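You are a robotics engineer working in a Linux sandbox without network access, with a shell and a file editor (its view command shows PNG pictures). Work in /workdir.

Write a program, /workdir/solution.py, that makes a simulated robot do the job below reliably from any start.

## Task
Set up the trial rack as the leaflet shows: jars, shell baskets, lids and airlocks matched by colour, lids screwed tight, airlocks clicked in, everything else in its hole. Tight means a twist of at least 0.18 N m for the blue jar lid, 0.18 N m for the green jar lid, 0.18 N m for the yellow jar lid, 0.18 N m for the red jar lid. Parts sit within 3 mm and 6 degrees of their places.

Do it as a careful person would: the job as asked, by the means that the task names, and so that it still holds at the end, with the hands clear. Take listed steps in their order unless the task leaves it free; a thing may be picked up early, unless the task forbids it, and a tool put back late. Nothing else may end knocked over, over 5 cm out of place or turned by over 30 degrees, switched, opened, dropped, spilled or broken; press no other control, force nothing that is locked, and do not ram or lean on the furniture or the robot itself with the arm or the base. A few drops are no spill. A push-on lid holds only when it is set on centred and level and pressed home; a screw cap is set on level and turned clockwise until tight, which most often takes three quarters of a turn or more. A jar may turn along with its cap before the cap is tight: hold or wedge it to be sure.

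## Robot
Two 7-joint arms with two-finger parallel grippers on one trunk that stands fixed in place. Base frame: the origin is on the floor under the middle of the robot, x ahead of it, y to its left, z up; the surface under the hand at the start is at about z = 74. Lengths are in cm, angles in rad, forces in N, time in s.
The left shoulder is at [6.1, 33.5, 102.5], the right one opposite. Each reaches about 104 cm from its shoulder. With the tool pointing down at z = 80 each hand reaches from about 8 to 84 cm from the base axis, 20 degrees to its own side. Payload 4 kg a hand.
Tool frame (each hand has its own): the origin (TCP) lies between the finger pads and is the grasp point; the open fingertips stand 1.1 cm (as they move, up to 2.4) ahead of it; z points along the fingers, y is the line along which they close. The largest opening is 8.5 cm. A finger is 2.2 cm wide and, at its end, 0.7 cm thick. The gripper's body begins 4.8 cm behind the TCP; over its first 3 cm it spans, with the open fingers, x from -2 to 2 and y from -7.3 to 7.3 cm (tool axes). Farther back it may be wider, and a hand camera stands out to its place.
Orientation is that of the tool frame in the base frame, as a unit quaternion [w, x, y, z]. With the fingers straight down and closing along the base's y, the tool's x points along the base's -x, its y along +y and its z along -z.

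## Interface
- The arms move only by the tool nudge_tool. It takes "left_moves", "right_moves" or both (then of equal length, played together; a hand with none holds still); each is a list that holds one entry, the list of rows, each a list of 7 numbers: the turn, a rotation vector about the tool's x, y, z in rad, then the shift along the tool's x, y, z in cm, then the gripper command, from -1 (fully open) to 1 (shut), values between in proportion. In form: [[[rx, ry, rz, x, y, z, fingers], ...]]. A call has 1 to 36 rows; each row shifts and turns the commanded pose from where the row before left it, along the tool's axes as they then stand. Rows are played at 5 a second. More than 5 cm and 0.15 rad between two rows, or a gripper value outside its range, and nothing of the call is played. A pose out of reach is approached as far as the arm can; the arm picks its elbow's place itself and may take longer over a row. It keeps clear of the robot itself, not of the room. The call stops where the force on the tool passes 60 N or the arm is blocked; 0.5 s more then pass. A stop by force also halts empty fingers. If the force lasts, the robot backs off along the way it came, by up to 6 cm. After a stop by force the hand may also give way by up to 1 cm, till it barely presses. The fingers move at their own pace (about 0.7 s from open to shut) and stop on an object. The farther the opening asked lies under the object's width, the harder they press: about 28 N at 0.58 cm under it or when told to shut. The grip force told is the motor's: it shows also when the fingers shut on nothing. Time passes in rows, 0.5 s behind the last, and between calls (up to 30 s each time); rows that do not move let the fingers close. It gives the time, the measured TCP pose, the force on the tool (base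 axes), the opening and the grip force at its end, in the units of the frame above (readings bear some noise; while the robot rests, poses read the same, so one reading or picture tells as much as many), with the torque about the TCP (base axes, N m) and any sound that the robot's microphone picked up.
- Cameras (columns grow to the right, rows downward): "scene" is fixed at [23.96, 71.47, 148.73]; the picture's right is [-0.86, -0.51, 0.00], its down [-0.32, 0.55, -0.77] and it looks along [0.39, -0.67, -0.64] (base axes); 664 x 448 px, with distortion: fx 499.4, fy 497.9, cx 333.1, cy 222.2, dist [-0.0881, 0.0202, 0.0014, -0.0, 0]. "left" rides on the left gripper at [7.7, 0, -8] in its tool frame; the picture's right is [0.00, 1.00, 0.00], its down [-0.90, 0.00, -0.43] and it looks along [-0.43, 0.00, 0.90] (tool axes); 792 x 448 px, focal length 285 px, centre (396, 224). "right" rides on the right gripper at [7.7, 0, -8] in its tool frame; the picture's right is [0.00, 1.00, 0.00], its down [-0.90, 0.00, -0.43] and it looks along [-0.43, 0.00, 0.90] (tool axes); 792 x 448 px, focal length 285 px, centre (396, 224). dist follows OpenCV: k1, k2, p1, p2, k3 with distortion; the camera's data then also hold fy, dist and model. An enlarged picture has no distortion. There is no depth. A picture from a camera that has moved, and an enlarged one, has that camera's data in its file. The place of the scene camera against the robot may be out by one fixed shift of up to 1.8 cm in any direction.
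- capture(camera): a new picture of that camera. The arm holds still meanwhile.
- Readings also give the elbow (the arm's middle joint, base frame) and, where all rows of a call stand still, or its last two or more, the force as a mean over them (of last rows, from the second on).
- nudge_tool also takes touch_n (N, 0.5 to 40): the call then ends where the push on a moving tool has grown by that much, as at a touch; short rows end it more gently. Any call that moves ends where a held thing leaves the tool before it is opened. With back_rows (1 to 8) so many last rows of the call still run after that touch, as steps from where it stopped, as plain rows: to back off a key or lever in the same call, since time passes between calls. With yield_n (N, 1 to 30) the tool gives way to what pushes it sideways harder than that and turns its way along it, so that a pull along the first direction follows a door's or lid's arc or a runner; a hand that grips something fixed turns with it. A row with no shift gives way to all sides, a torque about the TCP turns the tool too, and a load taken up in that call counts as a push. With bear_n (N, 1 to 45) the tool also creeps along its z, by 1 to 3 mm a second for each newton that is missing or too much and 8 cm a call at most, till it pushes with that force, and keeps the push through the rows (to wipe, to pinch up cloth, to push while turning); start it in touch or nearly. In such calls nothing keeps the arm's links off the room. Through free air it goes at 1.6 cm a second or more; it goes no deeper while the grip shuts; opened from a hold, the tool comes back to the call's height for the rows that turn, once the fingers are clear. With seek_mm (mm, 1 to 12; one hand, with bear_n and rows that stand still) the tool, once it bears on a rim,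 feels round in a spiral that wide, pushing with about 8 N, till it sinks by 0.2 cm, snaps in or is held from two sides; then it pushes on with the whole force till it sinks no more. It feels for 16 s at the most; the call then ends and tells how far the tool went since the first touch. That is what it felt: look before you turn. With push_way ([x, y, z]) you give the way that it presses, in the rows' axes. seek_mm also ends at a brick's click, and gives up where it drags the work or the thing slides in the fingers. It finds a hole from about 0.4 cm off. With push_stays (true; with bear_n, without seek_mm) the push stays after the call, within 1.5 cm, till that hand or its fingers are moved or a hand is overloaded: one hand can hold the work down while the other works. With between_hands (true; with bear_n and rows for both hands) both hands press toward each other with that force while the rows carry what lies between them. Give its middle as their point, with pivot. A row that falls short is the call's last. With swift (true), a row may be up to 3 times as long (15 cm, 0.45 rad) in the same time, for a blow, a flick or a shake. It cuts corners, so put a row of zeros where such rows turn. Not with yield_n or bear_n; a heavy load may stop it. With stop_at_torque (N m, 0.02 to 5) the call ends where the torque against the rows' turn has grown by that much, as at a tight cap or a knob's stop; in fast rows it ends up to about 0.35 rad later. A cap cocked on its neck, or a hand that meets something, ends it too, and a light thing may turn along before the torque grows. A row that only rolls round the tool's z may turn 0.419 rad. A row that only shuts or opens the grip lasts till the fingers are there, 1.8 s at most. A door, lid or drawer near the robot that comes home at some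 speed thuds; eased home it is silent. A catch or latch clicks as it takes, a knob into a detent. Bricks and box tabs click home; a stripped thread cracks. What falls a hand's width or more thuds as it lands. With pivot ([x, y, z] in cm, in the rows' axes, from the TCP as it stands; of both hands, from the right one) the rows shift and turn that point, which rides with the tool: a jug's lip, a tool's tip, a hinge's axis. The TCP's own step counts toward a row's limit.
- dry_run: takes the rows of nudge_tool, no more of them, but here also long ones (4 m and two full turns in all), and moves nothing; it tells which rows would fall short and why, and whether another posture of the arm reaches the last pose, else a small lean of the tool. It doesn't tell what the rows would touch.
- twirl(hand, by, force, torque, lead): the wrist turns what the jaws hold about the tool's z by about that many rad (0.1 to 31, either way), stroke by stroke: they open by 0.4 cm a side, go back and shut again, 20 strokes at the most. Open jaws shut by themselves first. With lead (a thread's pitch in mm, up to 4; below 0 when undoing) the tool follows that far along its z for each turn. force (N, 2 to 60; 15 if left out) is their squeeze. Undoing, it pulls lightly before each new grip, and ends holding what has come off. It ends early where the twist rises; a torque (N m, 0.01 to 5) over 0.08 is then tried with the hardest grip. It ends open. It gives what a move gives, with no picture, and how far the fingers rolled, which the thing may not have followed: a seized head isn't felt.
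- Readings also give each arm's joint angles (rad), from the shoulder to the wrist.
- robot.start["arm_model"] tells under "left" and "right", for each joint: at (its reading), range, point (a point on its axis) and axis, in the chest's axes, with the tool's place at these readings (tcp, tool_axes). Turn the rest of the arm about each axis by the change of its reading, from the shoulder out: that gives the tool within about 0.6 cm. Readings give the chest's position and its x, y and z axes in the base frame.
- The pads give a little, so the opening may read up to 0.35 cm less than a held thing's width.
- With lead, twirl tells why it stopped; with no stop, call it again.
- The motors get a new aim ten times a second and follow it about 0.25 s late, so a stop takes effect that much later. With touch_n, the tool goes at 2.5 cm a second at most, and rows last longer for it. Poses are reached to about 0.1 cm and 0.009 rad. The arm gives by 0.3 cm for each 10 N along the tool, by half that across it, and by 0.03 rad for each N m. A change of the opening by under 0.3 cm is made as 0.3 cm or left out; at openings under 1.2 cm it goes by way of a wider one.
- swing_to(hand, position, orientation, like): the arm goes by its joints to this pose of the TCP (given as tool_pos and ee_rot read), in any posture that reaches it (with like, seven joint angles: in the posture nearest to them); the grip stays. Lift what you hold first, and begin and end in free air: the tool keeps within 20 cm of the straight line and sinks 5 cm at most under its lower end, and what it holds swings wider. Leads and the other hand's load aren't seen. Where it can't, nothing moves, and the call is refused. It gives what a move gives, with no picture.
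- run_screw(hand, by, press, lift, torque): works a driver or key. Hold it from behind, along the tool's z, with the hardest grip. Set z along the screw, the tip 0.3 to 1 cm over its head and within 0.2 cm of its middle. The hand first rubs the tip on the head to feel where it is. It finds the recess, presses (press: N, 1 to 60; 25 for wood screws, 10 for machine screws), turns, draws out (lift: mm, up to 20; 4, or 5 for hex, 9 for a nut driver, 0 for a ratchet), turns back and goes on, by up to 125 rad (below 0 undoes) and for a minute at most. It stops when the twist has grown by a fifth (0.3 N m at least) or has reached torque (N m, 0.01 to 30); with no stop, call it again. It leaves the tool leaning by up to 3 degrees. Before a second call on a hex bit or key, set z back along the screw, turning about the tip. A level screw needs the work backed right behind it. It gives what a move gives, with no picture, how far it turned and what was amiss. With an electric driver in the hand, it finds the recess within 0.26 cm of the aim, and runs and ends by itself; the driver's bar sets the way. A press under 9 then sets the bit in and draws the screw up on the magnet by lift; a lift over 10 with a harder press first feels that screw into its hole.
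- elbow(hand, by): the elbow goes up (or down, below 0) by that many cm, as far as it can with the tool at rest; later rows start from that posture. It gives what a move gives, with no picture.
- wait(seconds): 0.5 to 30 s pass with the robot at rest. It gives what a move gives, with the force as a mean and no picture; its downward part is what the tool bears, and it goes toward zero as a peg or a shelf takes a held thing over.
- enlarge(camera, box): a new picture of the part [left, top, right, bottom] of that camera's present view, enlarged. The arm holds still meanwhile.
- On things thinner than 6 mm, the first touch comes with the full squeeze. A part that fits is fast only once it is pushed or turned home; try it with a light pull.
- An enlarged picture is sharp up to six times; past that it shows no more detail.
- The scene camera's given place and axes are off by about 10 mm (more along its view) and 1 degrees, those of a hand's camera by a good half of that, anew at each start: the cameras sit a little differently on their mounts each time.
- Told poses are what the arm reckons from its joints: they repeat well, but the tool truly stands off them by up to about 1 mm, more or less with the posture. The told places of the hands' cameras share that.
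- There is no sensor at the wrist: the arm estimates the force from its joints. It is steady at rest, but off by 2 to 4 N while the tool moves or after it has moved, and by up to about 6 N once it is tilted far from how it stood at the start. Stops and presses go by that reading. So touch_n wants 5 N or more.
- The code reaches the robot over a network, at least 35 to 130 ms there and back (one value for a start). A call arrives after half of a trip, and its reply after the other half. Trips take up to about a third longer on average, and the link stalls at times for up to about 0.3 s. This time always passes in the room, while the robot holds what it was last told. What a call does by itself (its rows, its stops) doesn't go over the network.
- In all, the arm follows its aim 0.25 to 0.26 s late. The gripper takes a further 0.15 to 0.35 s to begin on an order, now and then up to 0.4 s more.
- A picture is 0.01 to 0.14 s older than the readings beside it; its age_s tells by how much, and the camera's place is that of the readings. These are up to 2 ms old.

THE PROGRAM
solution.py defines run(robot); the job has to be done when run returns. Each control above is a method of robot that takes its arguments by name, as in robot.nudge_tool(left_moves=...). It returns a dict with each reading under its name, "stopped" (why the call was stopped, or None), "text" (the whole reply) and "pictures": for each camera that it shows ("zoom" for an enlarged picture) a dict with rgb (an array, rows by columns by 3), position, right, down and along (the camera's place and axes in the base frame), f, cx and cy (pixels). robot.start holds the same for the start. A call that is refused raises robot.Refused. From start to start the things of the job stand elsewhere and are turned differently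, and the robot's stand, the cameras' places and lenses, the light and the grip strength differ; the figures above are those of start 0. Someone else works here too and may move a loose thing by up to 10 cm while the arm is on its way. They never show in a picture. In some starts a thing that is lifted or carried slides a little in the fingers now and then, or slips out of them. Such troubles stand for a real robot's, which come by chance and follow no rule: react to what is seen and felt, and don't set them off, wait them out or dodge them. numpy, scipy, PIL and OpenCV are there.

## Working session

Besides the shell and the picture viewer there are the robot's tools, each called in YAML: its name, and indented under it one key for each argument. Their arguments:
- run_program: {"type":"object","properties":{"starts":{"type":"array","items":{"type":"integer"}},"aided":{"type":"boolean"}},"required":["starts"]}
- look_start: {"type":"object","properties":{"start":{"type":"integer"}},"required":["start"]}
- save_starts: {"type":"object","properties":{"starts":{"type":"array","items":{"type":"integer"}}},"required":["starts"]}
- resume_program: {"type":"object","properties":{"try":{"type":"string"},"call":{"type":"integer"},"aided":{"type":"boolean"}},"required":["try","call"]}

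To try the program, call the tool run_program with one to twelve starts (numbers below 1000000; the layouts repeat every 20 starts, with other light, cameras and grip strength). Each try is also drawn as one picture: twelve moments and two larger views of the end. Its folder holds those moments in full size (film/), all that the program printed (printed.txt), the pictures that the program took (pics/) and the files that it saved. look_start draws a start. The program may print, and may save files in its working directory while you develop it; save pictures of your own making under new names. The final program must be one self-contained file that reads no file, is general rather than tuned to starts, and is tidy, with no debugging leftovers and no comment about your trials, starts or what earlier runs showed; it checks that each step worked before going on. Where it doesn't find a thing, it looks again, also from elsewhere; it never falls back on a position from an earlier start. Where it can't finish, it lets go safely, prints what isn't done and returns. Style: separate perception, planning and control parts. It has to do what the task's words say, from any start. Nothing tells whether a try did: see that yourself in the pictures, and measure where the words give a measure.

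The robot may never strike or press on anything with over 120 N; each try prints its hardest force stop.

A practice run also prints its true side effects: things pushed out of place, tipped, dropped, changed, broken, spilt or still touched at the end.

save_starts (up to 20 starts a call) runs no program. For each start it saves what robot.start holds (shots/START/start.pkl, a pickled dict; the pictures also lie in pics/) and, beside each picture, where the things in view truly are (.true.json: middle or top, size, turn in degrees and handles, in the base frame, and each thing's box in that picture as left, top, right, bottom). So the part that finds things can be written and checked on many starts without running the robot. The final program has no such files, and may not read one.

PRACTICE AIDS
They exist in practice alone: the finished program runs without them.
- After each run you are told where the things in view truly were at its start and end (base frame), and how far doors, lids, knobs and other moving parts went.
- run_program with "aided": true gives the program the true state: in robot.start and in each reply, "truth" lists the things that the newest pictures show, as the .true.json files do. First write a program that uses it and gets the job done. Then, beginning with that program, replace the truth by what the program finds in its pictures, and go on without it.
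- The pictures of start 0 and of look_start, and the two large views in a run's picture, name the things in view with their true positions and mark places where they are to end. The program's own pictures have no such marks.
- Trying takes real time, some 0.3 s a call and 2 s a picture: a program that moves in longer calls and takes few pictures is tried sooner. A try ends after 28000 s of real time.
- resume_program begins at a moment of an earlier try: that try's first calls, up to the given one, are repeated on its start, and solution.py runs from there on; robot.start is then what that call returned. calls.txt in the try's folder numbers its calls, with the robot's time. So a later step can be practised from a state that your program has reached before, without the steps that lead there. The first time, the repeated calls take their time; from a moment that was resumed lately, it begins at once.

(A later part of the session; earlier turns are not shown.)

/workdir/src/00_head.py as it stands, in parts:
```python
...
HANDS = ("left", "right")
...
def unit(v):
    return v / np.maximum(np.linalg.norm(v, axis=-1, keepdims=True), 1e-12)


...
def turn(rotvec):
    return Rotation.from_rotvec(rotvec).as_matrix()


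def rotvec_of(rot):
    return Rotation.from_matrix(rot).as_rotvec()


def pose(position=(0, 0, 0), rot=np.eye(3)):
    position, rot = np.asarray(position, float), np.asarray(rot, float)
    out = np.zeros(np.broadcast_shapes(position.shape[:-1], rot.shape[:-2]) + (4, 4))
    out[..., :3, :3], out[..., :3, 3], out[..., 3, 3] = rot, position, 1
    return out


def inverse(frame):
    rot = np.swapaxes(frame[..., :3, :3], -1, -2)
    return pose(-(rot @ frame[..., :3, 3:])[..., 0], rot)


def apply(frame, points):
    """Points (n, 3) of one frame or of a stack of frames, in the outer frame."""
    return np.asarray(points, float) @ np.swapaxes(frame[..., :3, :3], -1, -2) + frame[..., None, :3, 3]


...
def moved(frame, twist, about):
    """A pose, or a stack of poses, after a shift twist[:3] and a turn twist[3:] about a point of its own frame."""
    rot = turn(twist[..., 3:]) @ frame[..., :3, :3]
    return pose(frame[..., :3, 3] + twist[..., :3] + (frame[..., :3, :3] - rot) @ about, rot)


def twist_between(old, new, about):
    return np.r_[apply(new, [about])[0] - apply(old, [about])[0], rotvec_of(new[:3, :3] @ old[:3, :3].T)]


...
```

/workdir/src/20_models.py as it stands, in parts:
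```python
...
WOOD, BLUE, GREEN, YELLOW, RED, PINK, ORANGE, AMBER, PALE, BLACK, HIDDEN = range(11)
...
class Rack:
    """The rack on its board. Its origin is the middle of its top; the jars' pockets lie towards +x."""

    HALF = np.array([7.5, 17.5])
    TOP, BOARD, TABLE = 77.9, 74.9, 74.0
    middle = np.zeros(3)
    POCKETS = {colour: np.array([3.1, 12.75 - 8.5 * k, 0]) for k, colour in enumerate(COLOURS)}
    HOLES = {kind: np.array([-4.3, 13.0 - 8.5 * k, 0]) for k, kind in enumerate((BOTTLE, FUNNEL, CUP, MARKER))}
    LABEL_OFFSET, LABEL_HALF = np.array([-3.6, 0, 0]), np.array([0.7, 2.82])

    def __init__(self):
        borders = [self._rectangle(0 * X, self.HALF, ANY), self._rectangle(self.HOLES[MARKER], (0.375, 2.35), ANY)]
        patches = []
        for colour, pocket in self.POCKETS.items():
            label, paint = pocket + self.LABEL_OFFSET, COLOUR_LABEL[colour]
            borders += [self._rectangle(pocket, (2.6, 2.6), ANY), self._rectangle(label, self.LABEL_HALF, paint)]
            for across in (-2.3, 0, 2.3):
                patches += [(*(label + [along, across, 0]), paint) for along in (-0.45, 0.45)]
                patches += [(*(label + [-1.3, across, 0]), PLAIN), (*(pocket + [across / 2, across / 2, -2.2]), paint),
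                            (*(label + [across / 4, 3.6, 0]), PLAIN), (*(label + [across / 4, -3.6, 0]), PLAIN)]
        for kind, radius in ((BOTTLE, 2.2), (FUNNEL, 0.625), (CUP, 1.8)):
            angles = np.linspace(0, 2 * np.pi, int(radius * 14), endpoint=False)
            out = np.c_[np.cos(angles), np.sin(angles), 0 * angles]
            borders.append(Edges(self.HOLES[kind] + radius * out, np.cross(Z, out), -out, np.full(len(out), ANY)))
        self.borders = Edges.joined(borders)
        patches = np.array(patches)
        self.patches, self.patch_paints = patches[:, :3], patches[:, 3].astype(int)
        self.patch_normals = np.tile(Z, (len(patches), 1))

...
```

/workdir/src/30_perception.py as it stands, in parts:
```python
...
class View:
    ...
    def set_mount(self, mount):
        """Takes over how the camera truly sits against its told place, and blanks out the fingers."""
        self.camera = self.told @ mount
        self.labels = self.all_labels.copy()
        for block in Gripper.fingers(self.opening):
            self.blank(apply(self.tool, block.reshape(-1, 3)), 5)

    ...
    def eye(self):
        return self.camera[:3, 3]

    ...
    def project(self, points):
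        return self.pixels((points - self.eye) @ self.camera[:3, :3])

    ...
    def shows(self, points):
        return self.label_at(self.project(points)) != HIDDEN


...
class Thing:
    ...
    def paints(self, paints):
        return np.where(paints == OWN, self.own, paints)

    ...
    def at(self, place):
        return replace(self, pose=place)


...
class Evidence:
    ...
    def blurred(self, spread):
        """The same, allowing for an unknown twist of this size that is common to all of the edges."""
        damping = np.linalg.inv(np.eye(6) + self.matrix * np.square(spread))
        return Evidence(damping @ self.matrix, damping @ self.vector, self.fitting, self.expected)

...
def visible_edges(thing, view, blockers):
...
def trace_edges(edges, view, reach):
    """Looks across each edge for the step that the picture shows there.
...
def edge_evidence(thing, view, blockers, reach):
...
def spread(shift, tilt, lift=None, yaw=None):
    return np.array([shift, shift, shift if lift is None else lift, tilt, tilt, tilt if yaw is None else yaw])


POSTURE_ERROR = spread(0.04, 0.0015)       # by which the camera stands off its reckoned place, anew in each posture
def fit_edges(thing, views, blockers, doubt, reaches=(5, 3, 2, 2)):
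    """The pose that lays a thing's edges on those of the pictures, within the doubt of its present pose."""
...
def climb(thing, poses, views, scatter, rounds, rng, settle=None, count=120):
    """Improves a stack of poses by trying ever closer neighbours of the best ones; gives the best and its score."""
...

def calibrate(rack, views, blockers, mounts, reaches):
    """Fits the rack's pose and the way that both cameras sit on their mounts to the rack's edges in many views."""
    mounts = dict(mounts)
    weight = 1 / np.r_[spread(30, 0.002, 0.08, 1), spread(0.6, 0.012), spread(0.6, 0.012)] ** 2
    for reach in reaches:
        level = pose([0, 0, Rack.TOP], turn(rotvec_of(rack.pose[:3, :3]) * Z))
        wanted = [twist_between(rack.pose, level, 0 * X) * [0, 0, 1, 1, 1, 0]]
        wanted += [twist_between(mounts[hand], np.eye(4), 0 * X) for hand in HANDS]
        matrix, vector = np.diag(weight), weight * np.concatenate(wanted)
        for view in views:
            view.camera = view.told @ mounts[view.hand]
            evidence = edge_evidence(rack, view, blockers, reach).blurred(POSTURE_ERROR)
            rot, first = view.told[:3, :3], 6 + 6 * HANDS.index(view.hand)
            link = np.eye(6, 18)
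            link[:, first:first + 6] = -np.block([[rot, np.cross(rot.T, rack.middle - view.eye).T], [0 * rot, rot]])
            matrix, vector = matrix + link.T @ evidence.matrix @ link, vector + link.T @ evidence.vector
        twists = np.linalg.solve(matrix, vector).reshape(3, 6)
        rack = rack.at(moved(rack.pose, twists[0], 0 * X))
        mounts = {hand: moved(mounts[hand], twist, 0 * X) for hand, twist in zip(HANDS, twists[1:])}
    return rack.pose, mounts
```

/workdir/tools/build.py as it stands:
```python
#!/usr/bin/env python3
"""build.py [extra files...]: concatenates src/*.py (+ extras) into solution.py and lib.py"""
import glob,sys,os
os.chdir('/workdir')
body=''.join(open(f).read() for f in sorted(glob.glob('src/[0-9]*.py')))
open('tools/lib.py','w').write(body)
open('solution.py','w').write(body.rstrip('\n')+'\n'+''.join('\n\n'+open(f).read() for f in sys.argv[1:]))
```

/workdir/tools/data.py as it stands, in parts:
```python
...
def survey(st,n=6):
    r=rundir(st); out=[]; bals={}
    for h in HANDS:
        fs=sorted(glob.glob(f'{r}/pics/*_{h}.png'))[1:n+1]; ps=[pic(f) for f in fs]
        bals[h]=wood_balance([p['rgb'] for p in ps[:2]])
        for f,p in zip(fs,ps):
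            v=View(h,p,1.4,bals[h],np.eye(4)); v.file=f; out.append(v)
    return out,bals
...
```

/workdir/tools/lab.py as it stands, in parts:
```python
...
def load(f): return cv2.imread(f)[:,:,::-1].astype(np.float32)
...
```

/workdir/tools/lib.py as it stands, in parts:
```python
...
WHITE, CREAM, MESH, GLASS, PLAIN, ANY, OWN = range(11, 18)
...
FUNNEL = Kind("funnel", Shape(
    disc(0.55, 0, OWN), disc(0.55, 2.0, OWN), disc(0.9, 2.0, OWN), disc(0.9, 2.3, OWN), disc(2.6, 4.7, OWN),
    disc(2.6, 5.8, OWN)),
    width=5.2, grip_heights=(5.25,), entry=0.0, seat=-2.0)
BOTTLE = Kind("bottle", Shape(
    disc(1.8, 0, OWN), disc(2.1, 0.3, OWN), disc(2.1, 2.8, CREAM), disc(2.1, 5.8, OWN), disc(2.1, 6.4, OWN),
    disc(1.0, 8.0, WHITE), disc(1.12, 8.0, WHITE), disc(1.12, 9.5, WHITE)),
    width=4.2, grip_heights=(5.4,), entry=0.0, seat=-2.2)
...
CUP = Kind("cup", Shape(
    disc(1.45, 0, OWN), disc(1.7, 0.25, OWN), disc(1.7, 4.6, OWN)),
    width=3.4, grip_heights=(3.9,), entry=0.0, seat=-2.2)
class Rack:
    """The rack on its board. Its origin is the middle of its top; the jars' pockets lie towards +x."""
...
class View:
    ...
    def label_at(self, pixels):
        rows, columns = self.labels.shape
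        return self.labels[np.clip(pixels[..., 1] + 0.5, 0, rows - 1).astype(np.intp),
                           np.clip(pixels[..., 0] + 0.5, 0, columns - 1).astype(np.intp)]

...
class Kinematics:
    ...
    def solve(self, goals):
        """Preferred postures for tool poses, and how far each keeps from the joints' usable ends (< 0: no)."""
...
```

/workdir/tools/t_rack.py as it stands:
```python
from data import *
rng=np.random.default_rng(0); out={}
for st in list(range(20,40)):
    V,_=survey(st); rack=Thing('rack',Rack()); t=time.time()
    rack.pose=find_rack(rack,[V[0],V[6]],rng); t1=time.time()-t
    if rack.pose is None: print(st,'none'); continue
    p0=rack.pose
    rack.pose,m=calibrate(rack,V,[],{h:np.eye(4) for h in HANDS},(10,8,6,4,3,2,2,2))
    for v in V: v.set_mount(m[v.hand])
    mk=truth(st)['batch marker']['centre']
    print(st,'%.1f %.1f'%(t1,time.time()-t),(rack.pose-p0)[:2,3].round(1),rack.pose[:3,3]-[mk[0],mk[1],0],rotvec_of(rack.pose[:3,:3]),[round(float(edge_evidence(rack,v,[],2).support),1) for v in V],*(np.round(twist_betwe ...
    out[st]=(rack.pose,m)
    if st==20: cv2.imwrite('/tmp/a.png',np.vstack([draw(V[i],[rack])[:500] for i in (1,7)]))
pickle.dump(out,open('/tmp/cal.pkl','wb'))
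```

View /tmp/a.png

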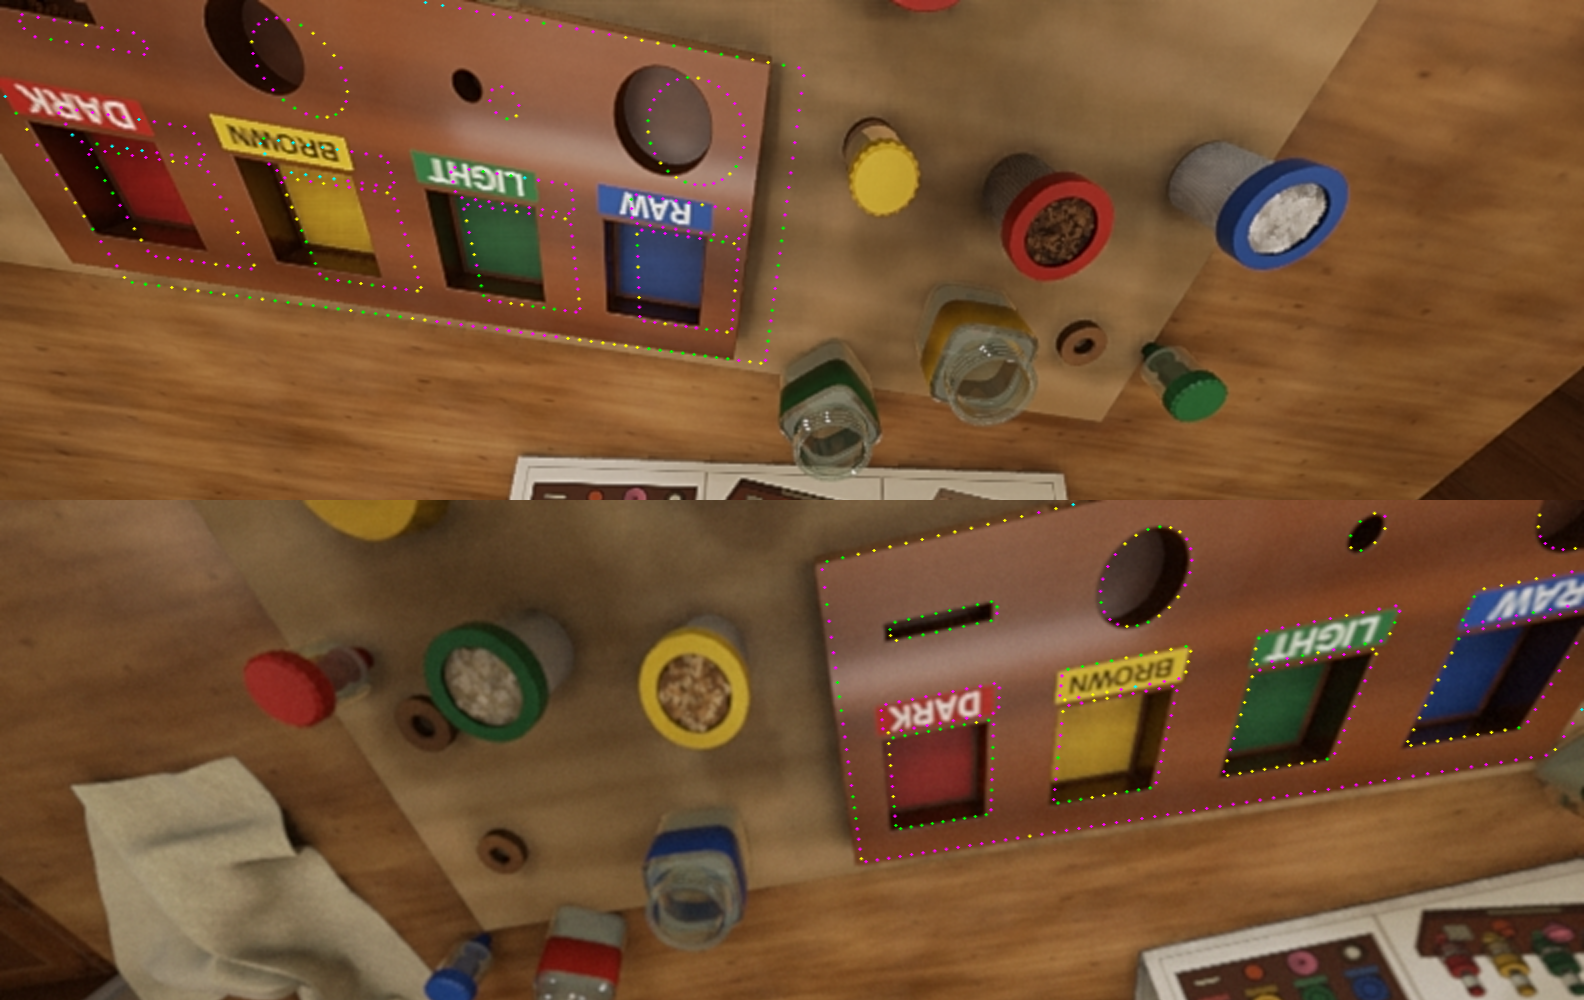

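```bash
cd /workdir && python3 - <<'EOF'
s=open('src/30_perception.py').read()
s=s[:s.index('def calibrate(')]+'''def sight_rack(rack, view, blockers, rng, roughly):
    """The rack's pose as one view alone shows it, and the evidence for it."""
    if roughly:
        rack = rack.at(climb(rack, rack.pose[None], [view], spread(1.0, 0, 0.5, 0.02), 6, rng)[0])
    doubt, reaches = (spread(0.6, 0.015), (6, 4, 3, 2, 2)) if roughly else (spread(0.2, 0.005), (3, 2, 2))
    place, _ = fit_edges(rack, [view], blockers, doubt, reaches)
    return place, edge_evidence(rack.at(place), view, blockers, 2).blurred(POSTURE_ERROR)


def calibrate(rack, views, rng):
    """Fits the rack's pose, and the way that each camera sits on its mount, to the rack's edges in many views."""
    mounts = {hand: np.eye(4) for hand in HANDS}
    weight = 1 / np.r_[spread(30, 0.001, 0.06, 1), spread(0.6, 0.012), spread(0.6, 0.012)] ** 2
    for roughly in (True, True, False):
        sightings = []
        for view in views:
            place, evidence = sight_rack(rack, view, [], rng, roughly)
            if evidence.support > 0.65 and evidence.fitting > (120 if roughly else 40):
                sightings.append((view, inverse(view.camera) @ place, evidence))
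        for _ in range(3):
            level = pose([0, 0, Rack.TOP], turn(rotvec_of(rack.pose[:3, :3]) * Z))
            wanted = [twist_between(rack.pose, level, 0 * X) * [0, 0, 1, 1, 1, 0]]
            wanted += [twist_between(mounts[hand], np.eye(4), 0 * X) for hand in HANDS]
            matrix, vector = np.diag(weight), weight * np.concatenate(wanted)
            for view, seen, evidence in sightings:
                camera, rot, first = view.told @ mounts[view.hand], view.told[:3, :3], 6 + 6 * HANDS.index(view.hand)
                link = np.eye(6, 18)
                link[:, first:first + 6] = -np.block([[rot, np.cross(rot.T, rack.middle - camera[:3, 3]).T], [0 * rot, rot]])
                matrix += link.T @ evidence.matrix @ link
                vector += link.T @ evidence.matrix @ twist_between(rack.pose, camera @ seen, 0 * X)
            twists = np.linalg.solve(matrix, vector).reshape(3, 6)
            rack = rack.at(moved(rack.pose, twists[0], 0 * X))
            mounts = {hand: moved(mounts[hand], twist, 0 * X) for hand, twist in zip(HANDS, twists[1:])}
        for view in views:
            view.set_mount(mounts[view.hand])
    return rack.pose, mounts, min(sum(view.hand == hand for view, _, _ in sightings) for hand in HANDS)
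'''
open('src/30_perception.py','w').write(s)
s=open('tools/t_rack.py').read()
s=s.replace("rack.pose,m=calibrate(rack,V,[],{h:np.eye(4) for h in HANDS},(10,8,6,4,3,2,2,2))","rack.pose,m,n=calibrate(rack,V,rng)")
s=s.replace("(rack.pose-p0)[:2,3].round(1)","n").replace("[round(float(edge_evidence(rack,v,[],2).support),1) for v in V]","round(min(float(edge_evidence(rack,v,[],2).support) for v in V),2)")
s=s.replace("    out[st]=","""    for v in V:
        e=rack.model.borders; idx=np.flatnonzero(v.shows(apply(rack.pose,e.points))); E=visible_edges(rack,v,[])
        if len(idx)<100: continue
        nn,o,_=trace_edges(E,v,2); ok=np.isfinite(o)
        sc=np.sum((v.project(E.points-0.01*E.inward)-v.project(E.points))*nn,1)/0.01
        for i,x in zip(idx[ok],(o/sc)[ok]): res.setdefault(i,[]).append(x)
    out[st]=""").replace("out={}","out={}; res={}")
s+='''
e=rack.model.borders; G={}
for i,x in res.items():
    p=e.points[i]; w=-e.inward[i]; straight=np.isclose(np.abs(w).max(),1) and not any(np.isclose(np.linalg.norm(p-Rack.HOLES[k]),r) for k,r in RAD)
    if straight: G.setdefault(('x' if abs(w[0])>.5 else 'y',round(float(p@np.abs(w)),2),int(w.sum()),int(e.paints[i]==ANY)),[]).extend(x)
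    else: G.setdefault(('hole',int(np.argmin([np.linalg.norm(p-Rack.HOLES[k]) for k,r in RAD]))),[]).append((*w[:2],1,np.median(x)))
for k in sorted(G):
    if k[0]=='hole': A=np.array(G[k]); print(k,np.linalg.lstsq(A[:,:3],A[:,3],rcond=None)[0])
    else: print(k,'-> %.3f'%(k[1]+k[2]*np.median(G[k])),len(G[k]),end='; ')
'''
s=s.replace("rng=np","RAD=((BOTTLE,2.2),(FUNNEL,.625),(CUP,1.8))\nrng=np")
open('tools/t_rack.py','w').write(s)
EOF
python3 tools/build.py && cd tools && python3 t_rack.py
```

```text
20 0.2 1.3 6 [14.904 -3.998 77.979] [ 0.001 -0.001 -0.   ] 0.75 [ 0.49  0.26 -0.64] [-0.27 -0.31  0.14]
21 0.2 1.2 6 [14.944 -4.055 78.005] [-0.    -0.002 -0.   ] 0.85 [-0.65 -0.22  0.56] [ 0.15 -0.26 -0.14]
22 0.2 1.3 6 [14.879 -4.075 77.937] [-0.    -0.001  0.001] 0.86 [-0.35  0.2   0.32] [-0.31  0.23  0.82]
23 0.3 1.4 6 [14.941 -3.916 77.895] [ 0.001 -0.001  0.002] 0.81 [-0.13 -0.19 -0.59] [0.18 0.52 1.66]
24 0.2 1.3 6 [15.066 -4.123 77.921] [-0.    -0.002  0.   ] 0.87 [0.03 0.44 0.16] [ 0.31 -0.23  0.61]
25 0.2 1.0 6 [14.871 -3.995 77.938] [ 0.001 -0.001  0.001] 0.83 [ 0.2  -0.42  0.02] [-0.49  0.55  0.5 ]
26 0.3 1.5 6 [14.952 -4.053 77.887] [-0.001 -0.002  0.003] 0.78 [-0.36  0.27  0.7 ] [-0.52  0.54 -0.73]
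27 0.3 1.5 6 [14.926 -3.926 77.89 ] [-0.    -0.001  0.   ] 0.87 [ 0.32 -0.1  -0.46] [-0.12 -0.08 -0.43]
28 0.3 1.4 6 [14.928 -3.904 77.931] [ 0.    -0.002  0.001] 0.85 [-0.41  0.32  0.75] [0.31 0.02 0.1 ]
29 0.2 1.3 6 [14.84  -4.001 77.949] [-0.    -0.001  0.002] 0.86 [0.06 1.35 0.15] [-0.31 -0.2   0.22]
30 0.2 1.3 6 [14.996 -4.079 78.003] [ 0.    -0.002 -0.002] 0.65 [-0.05  0.07 -0.12] [-0.19  0.11 -0.34]
31 0.2 1.4 6 [14.798 -3.991 77.976] [-0.001 -0.001  0.003] 0.82 [ 0.22 -0.06 -0.25] [-0.41 -0.15 -0.39]
32 0.2 1.4 6 [15.03  -3.999 77.869] [-0.    -0.001 -0.001] 0.71 [ 0.15 -0.34  0.31] [ 0.05 -0.08  0.07]
33 0.3 1.4 6 [15.042 -3.897 77.899] [ 0.    -0.002  0.002] 0.85 [-0.52 -0.09 -0.48] [-0.19  0.28  0.27]
34 0.3 1.4 6 [14.909 -4.041 77.911] [ 0.    -0.001 -0.001] 0.87 [-0.3  -0.04  0.06] [ 0.18 -0.11 -1.09]
35 0.2 1.4 6 [14.994 -3.937 78.01 ] [ 0.001 -0.001  0.001] 0.62 [ 0.38 -0.05  0.11] [ 0.26 -0.39  0.34]
36 0.2 1.4 6 [15.003 -3.965 77.893] [ 0.    -0.001  0.001] 0.83 [-0.38 -0.63  0.63] [-0.65  0.58 -0.23]
37 0.3 1.4 6 [14.895 -3.923 77.899] [ 0.001 -0.001 -0.   ] 0.87 [0.49 0.25 0.72] [ 0.24  0.97 -0.38]
38 0.3 1.4 6 [14.988 -3.962 77.915] [ 0.    -0.001  0.001] 0.83 [-0.24  0.43  0.04] [-0.3   0.49 -0.9 ]
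39 0.2 1.4 6 [14.882 -4.001 77.963] [ 0.001 -0.001 -0.   ] 0.78 [-0.22 -0.33  0.39] [-0.37  0.08  1.33]
('hole', 0) [-0.031  0.015  0.004]
('hole', 1) [-0.03   0.    -0.025]
('hole', 2) [-0.032 -0.004 -0.008]
('x', -7.5, -1, 1) -> -7.429 6397; ('x', -4.67, -1, 1) -> -4.660 1145; ('x', -3.92, 1, 1) -> -3.979 1253; ('x', -1.2, -1, 0) -> -1.209 3734; ('x', 0.2, 1, 0) -> 0.202 3143; ('x', 0.5, -1, 1) -> 0.483 5777; ('x', 5.7, 1, 1) -> 5.640 5945; ('x', 7.5, 1, 1) -> 7.552 8545; ('y', -17.5, -1, 1) -> -17.476 3556; ('y', -15.57, -1, 0) -> -15.554 449; ('y', -15.35, -1, 1) -> -15.354 1431; ('y', -14.85, -1, 1) -> -14.835 312; ('y', -10.15, 1, 1) -> -10.166 1893; ('y', -9.93, 1, 0) -> -9.928 525; ('y', -7.07, -1, 0) -> -7.055 527; ('y', -6.85, -1, 1) -> -6.840 1609; ('y', -1.65, 1, 1) -> -1.659 1261; ('y', -1.43, 1, 0) -> -1.418 423; ('y', 1.43, -1, 0) -> 1.419 427; ('y', 1.65, -1, 1) -> 1.670 1259; ('y', 6.85, 1, 1) -> 6.832 1605; ('y', 7.07, 1, 0) -> 7.024 521; ('y', 9.93, -1, 0) -> 9.925 532; ('y', 10.15, -1, 1) -> 10.169 1597; ('y', 15.35, 1, 1) -> 15.345 1424; ('y', 15.57, 1, 0) -> 15.547 474; ('y', 17.5, 1, 1) -> 17.475 3535; 
```

```bash
cd /workdir && python3 - <<'EOF'
s=open('src/20_models.py').read()
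s=s.replace("np.array([3.1, 12.75","np.array([3.0, 12.75").replace("np.array([-4.3, 13.0","np.array([-4.4, 13.0").replace("np.array([-3.6, 0, 0]), np.array([0.7, 2.82])","np.array([-3.57, 0, 0]), np.array([0.7, 2.8])").replace("(0.375, 2.35)","(0.35, 2.35)").replace("(2.6, 2.6)","(2.59, 2.59)").replace("(FUNNEL, 0.625)","(FUNNEL, 0.6)")
open('src/20_models.py','w').write(s)
EOF
python3 tools/build.py && cd tools && sed -i 's/(FUNNEL,.625)/(FUNNEL,.6)/' t_rack.py && python3 t_rack.py | tail -5 | cut -c1-600 && cat > t_leaf.py <<'EOF'
from data import *
cal=pickle.load(open('/tmp/cal.pkl','rb'))
def ray(v,uv): return unit(v.camera[:3,:3]@np.r_[(np.array(uv)-v.centre)/v.focal,1])
V,_=survey(20); R,m=cal[20]
for v in V: v.set_mount(m[v.hand])
v=V[1]; on=lambda uv,z:v.eye+ray(v,uv)*(z-v.eye[2])/ray(v,uv)[2]
a,b=on((260,229),74),on((532,237),74); print(a,b,np.linalg.norm(a-b))
d=unit(np.cross(np.cross(ray(v,(260,229)),ray(v,(238,335))),np.cross(ray(v,(532,237)),ray(v,(550,358))))); print(d)
s=json.load(open('/workdir/start0/pics/000_scene.json')); Rs=np.array([s['right'],s['down'],s['along']]).T
for base,uv in ((a,(228,99)),(b,(86,182))):
    n=cv2.undistortPoints(np.array([[uv]],float),np.array([[s['f'],0,s['cx']],[0,s['fy'],s['cy']],[0,0,1]]),np.array(s['dist']))[0,0]
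    r=unit(Rs@np.r_[n,1]); t=np.linalg.lstsq(np.c_[d,-r],np.array(s['position'])-base,rcond=None); print(t[0],t[1],base+d*t[0][0])
tiles=[]
for st in (20,27,34):
    V,_=survey(st); R,m=cal[st]
    for v in V: v.set_mount(m[v.hand])
    gx,gy=np.meshgrid(np.arange(-26,14,1/14),np.arange(-56,56,1/14),indexing='ij'); P=apply(R,np.stack([gx,gy,0*gx-3],-1).reshape(-1,3)).reshape(*gx.shape,3)
    acc=[]
    for v in V:
        uv=v.project(P).astype(np.float32); im=cv2.remap(v.rgb,uv,None,cv2.INTER_LINEAR).astype(np.float32); im[v.label_at(uv)==HIDDEN]=np.nan; acc.append(im)
    im=np.nan_to_num(np.nanmedian(acc,0))[:,:,::-1].astype(np.uint8).copy()
    for x in range(-25,14,5): im[(x+26)*14,::5]=255; cv2.putText(im,str(x),(0,(x+26)*14),0,.4,(255,255,255))
    for y in range(-55,56,5): im[::5,(y+56)*14]=255; cv2.putText(im,str(y),((y+56)*14,10),0,.4,(255,255,255))
    tiles.append(im)
cv2.imwrite('/tmp/a.png',np.vstack(tiles))
EOF
python3 t_leaf.py 2>/dev/null
```

```text
39 0.2 1.2 6 [14.954 -4.002 77.959] [ 0.001  0.001 -0.   ] 0.79 [-0.23 -0.39  0.37] [-0.37  0.04  1.3 ]
('hole', 0) [-0.006  0.018  0.005]
('hole', 1) [-0.002  0.003 -0.001]
('hole', 2) [-0.001 -0.007 -0.005]
('x', -7.5, -1, 1) -> -7.490 6433; ('x', -4.75, -1, 1) -> -4.736 1145; ('x', -4.05, 1, 1) -> -4.051 1246; ('x', -1.27, -1, 0) -> -1.278 3741; ('x', 0.13, 1, 0) -> 0.132 3114; ('x', 0.41, -1, 1) -> 0.411 5855; ('x', 5.59, 1, 1) -> 5.586 5946; ('x', 7.5, 1, 1) -> 7.505 8544; ('y', -17.5, -1, 1) -> -17.483 3561; ('y', -15.55, -1, 0) -> -15.551 453; ('y', -15.34, -1, 1) -> -15.361 1432; ('y', -14.85, -1, 1) -> -14.839 311; ('y', -10.16, 1, 1) -> -10.171 1595; ('y', -10.15, 1, 1) -> -10.157 299; ('y', -9.95, 1, 0) -> -9.923 523; ('y', -7.05, -1, 0) -> -7.048 523; ('y', -6.84, -1, 1) -> -6.842 1606;
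[80.751 -2.954 74.   ] [75.178 39.751 74.   ] 43.06718140525896
[0.482 0.053 0.875]
[ 30.079 112.798] [5.242] [ 95.238  -1.358 100.312]
[33.555 86.396] [30.926] [ 91.339  41.532 103.353]
```

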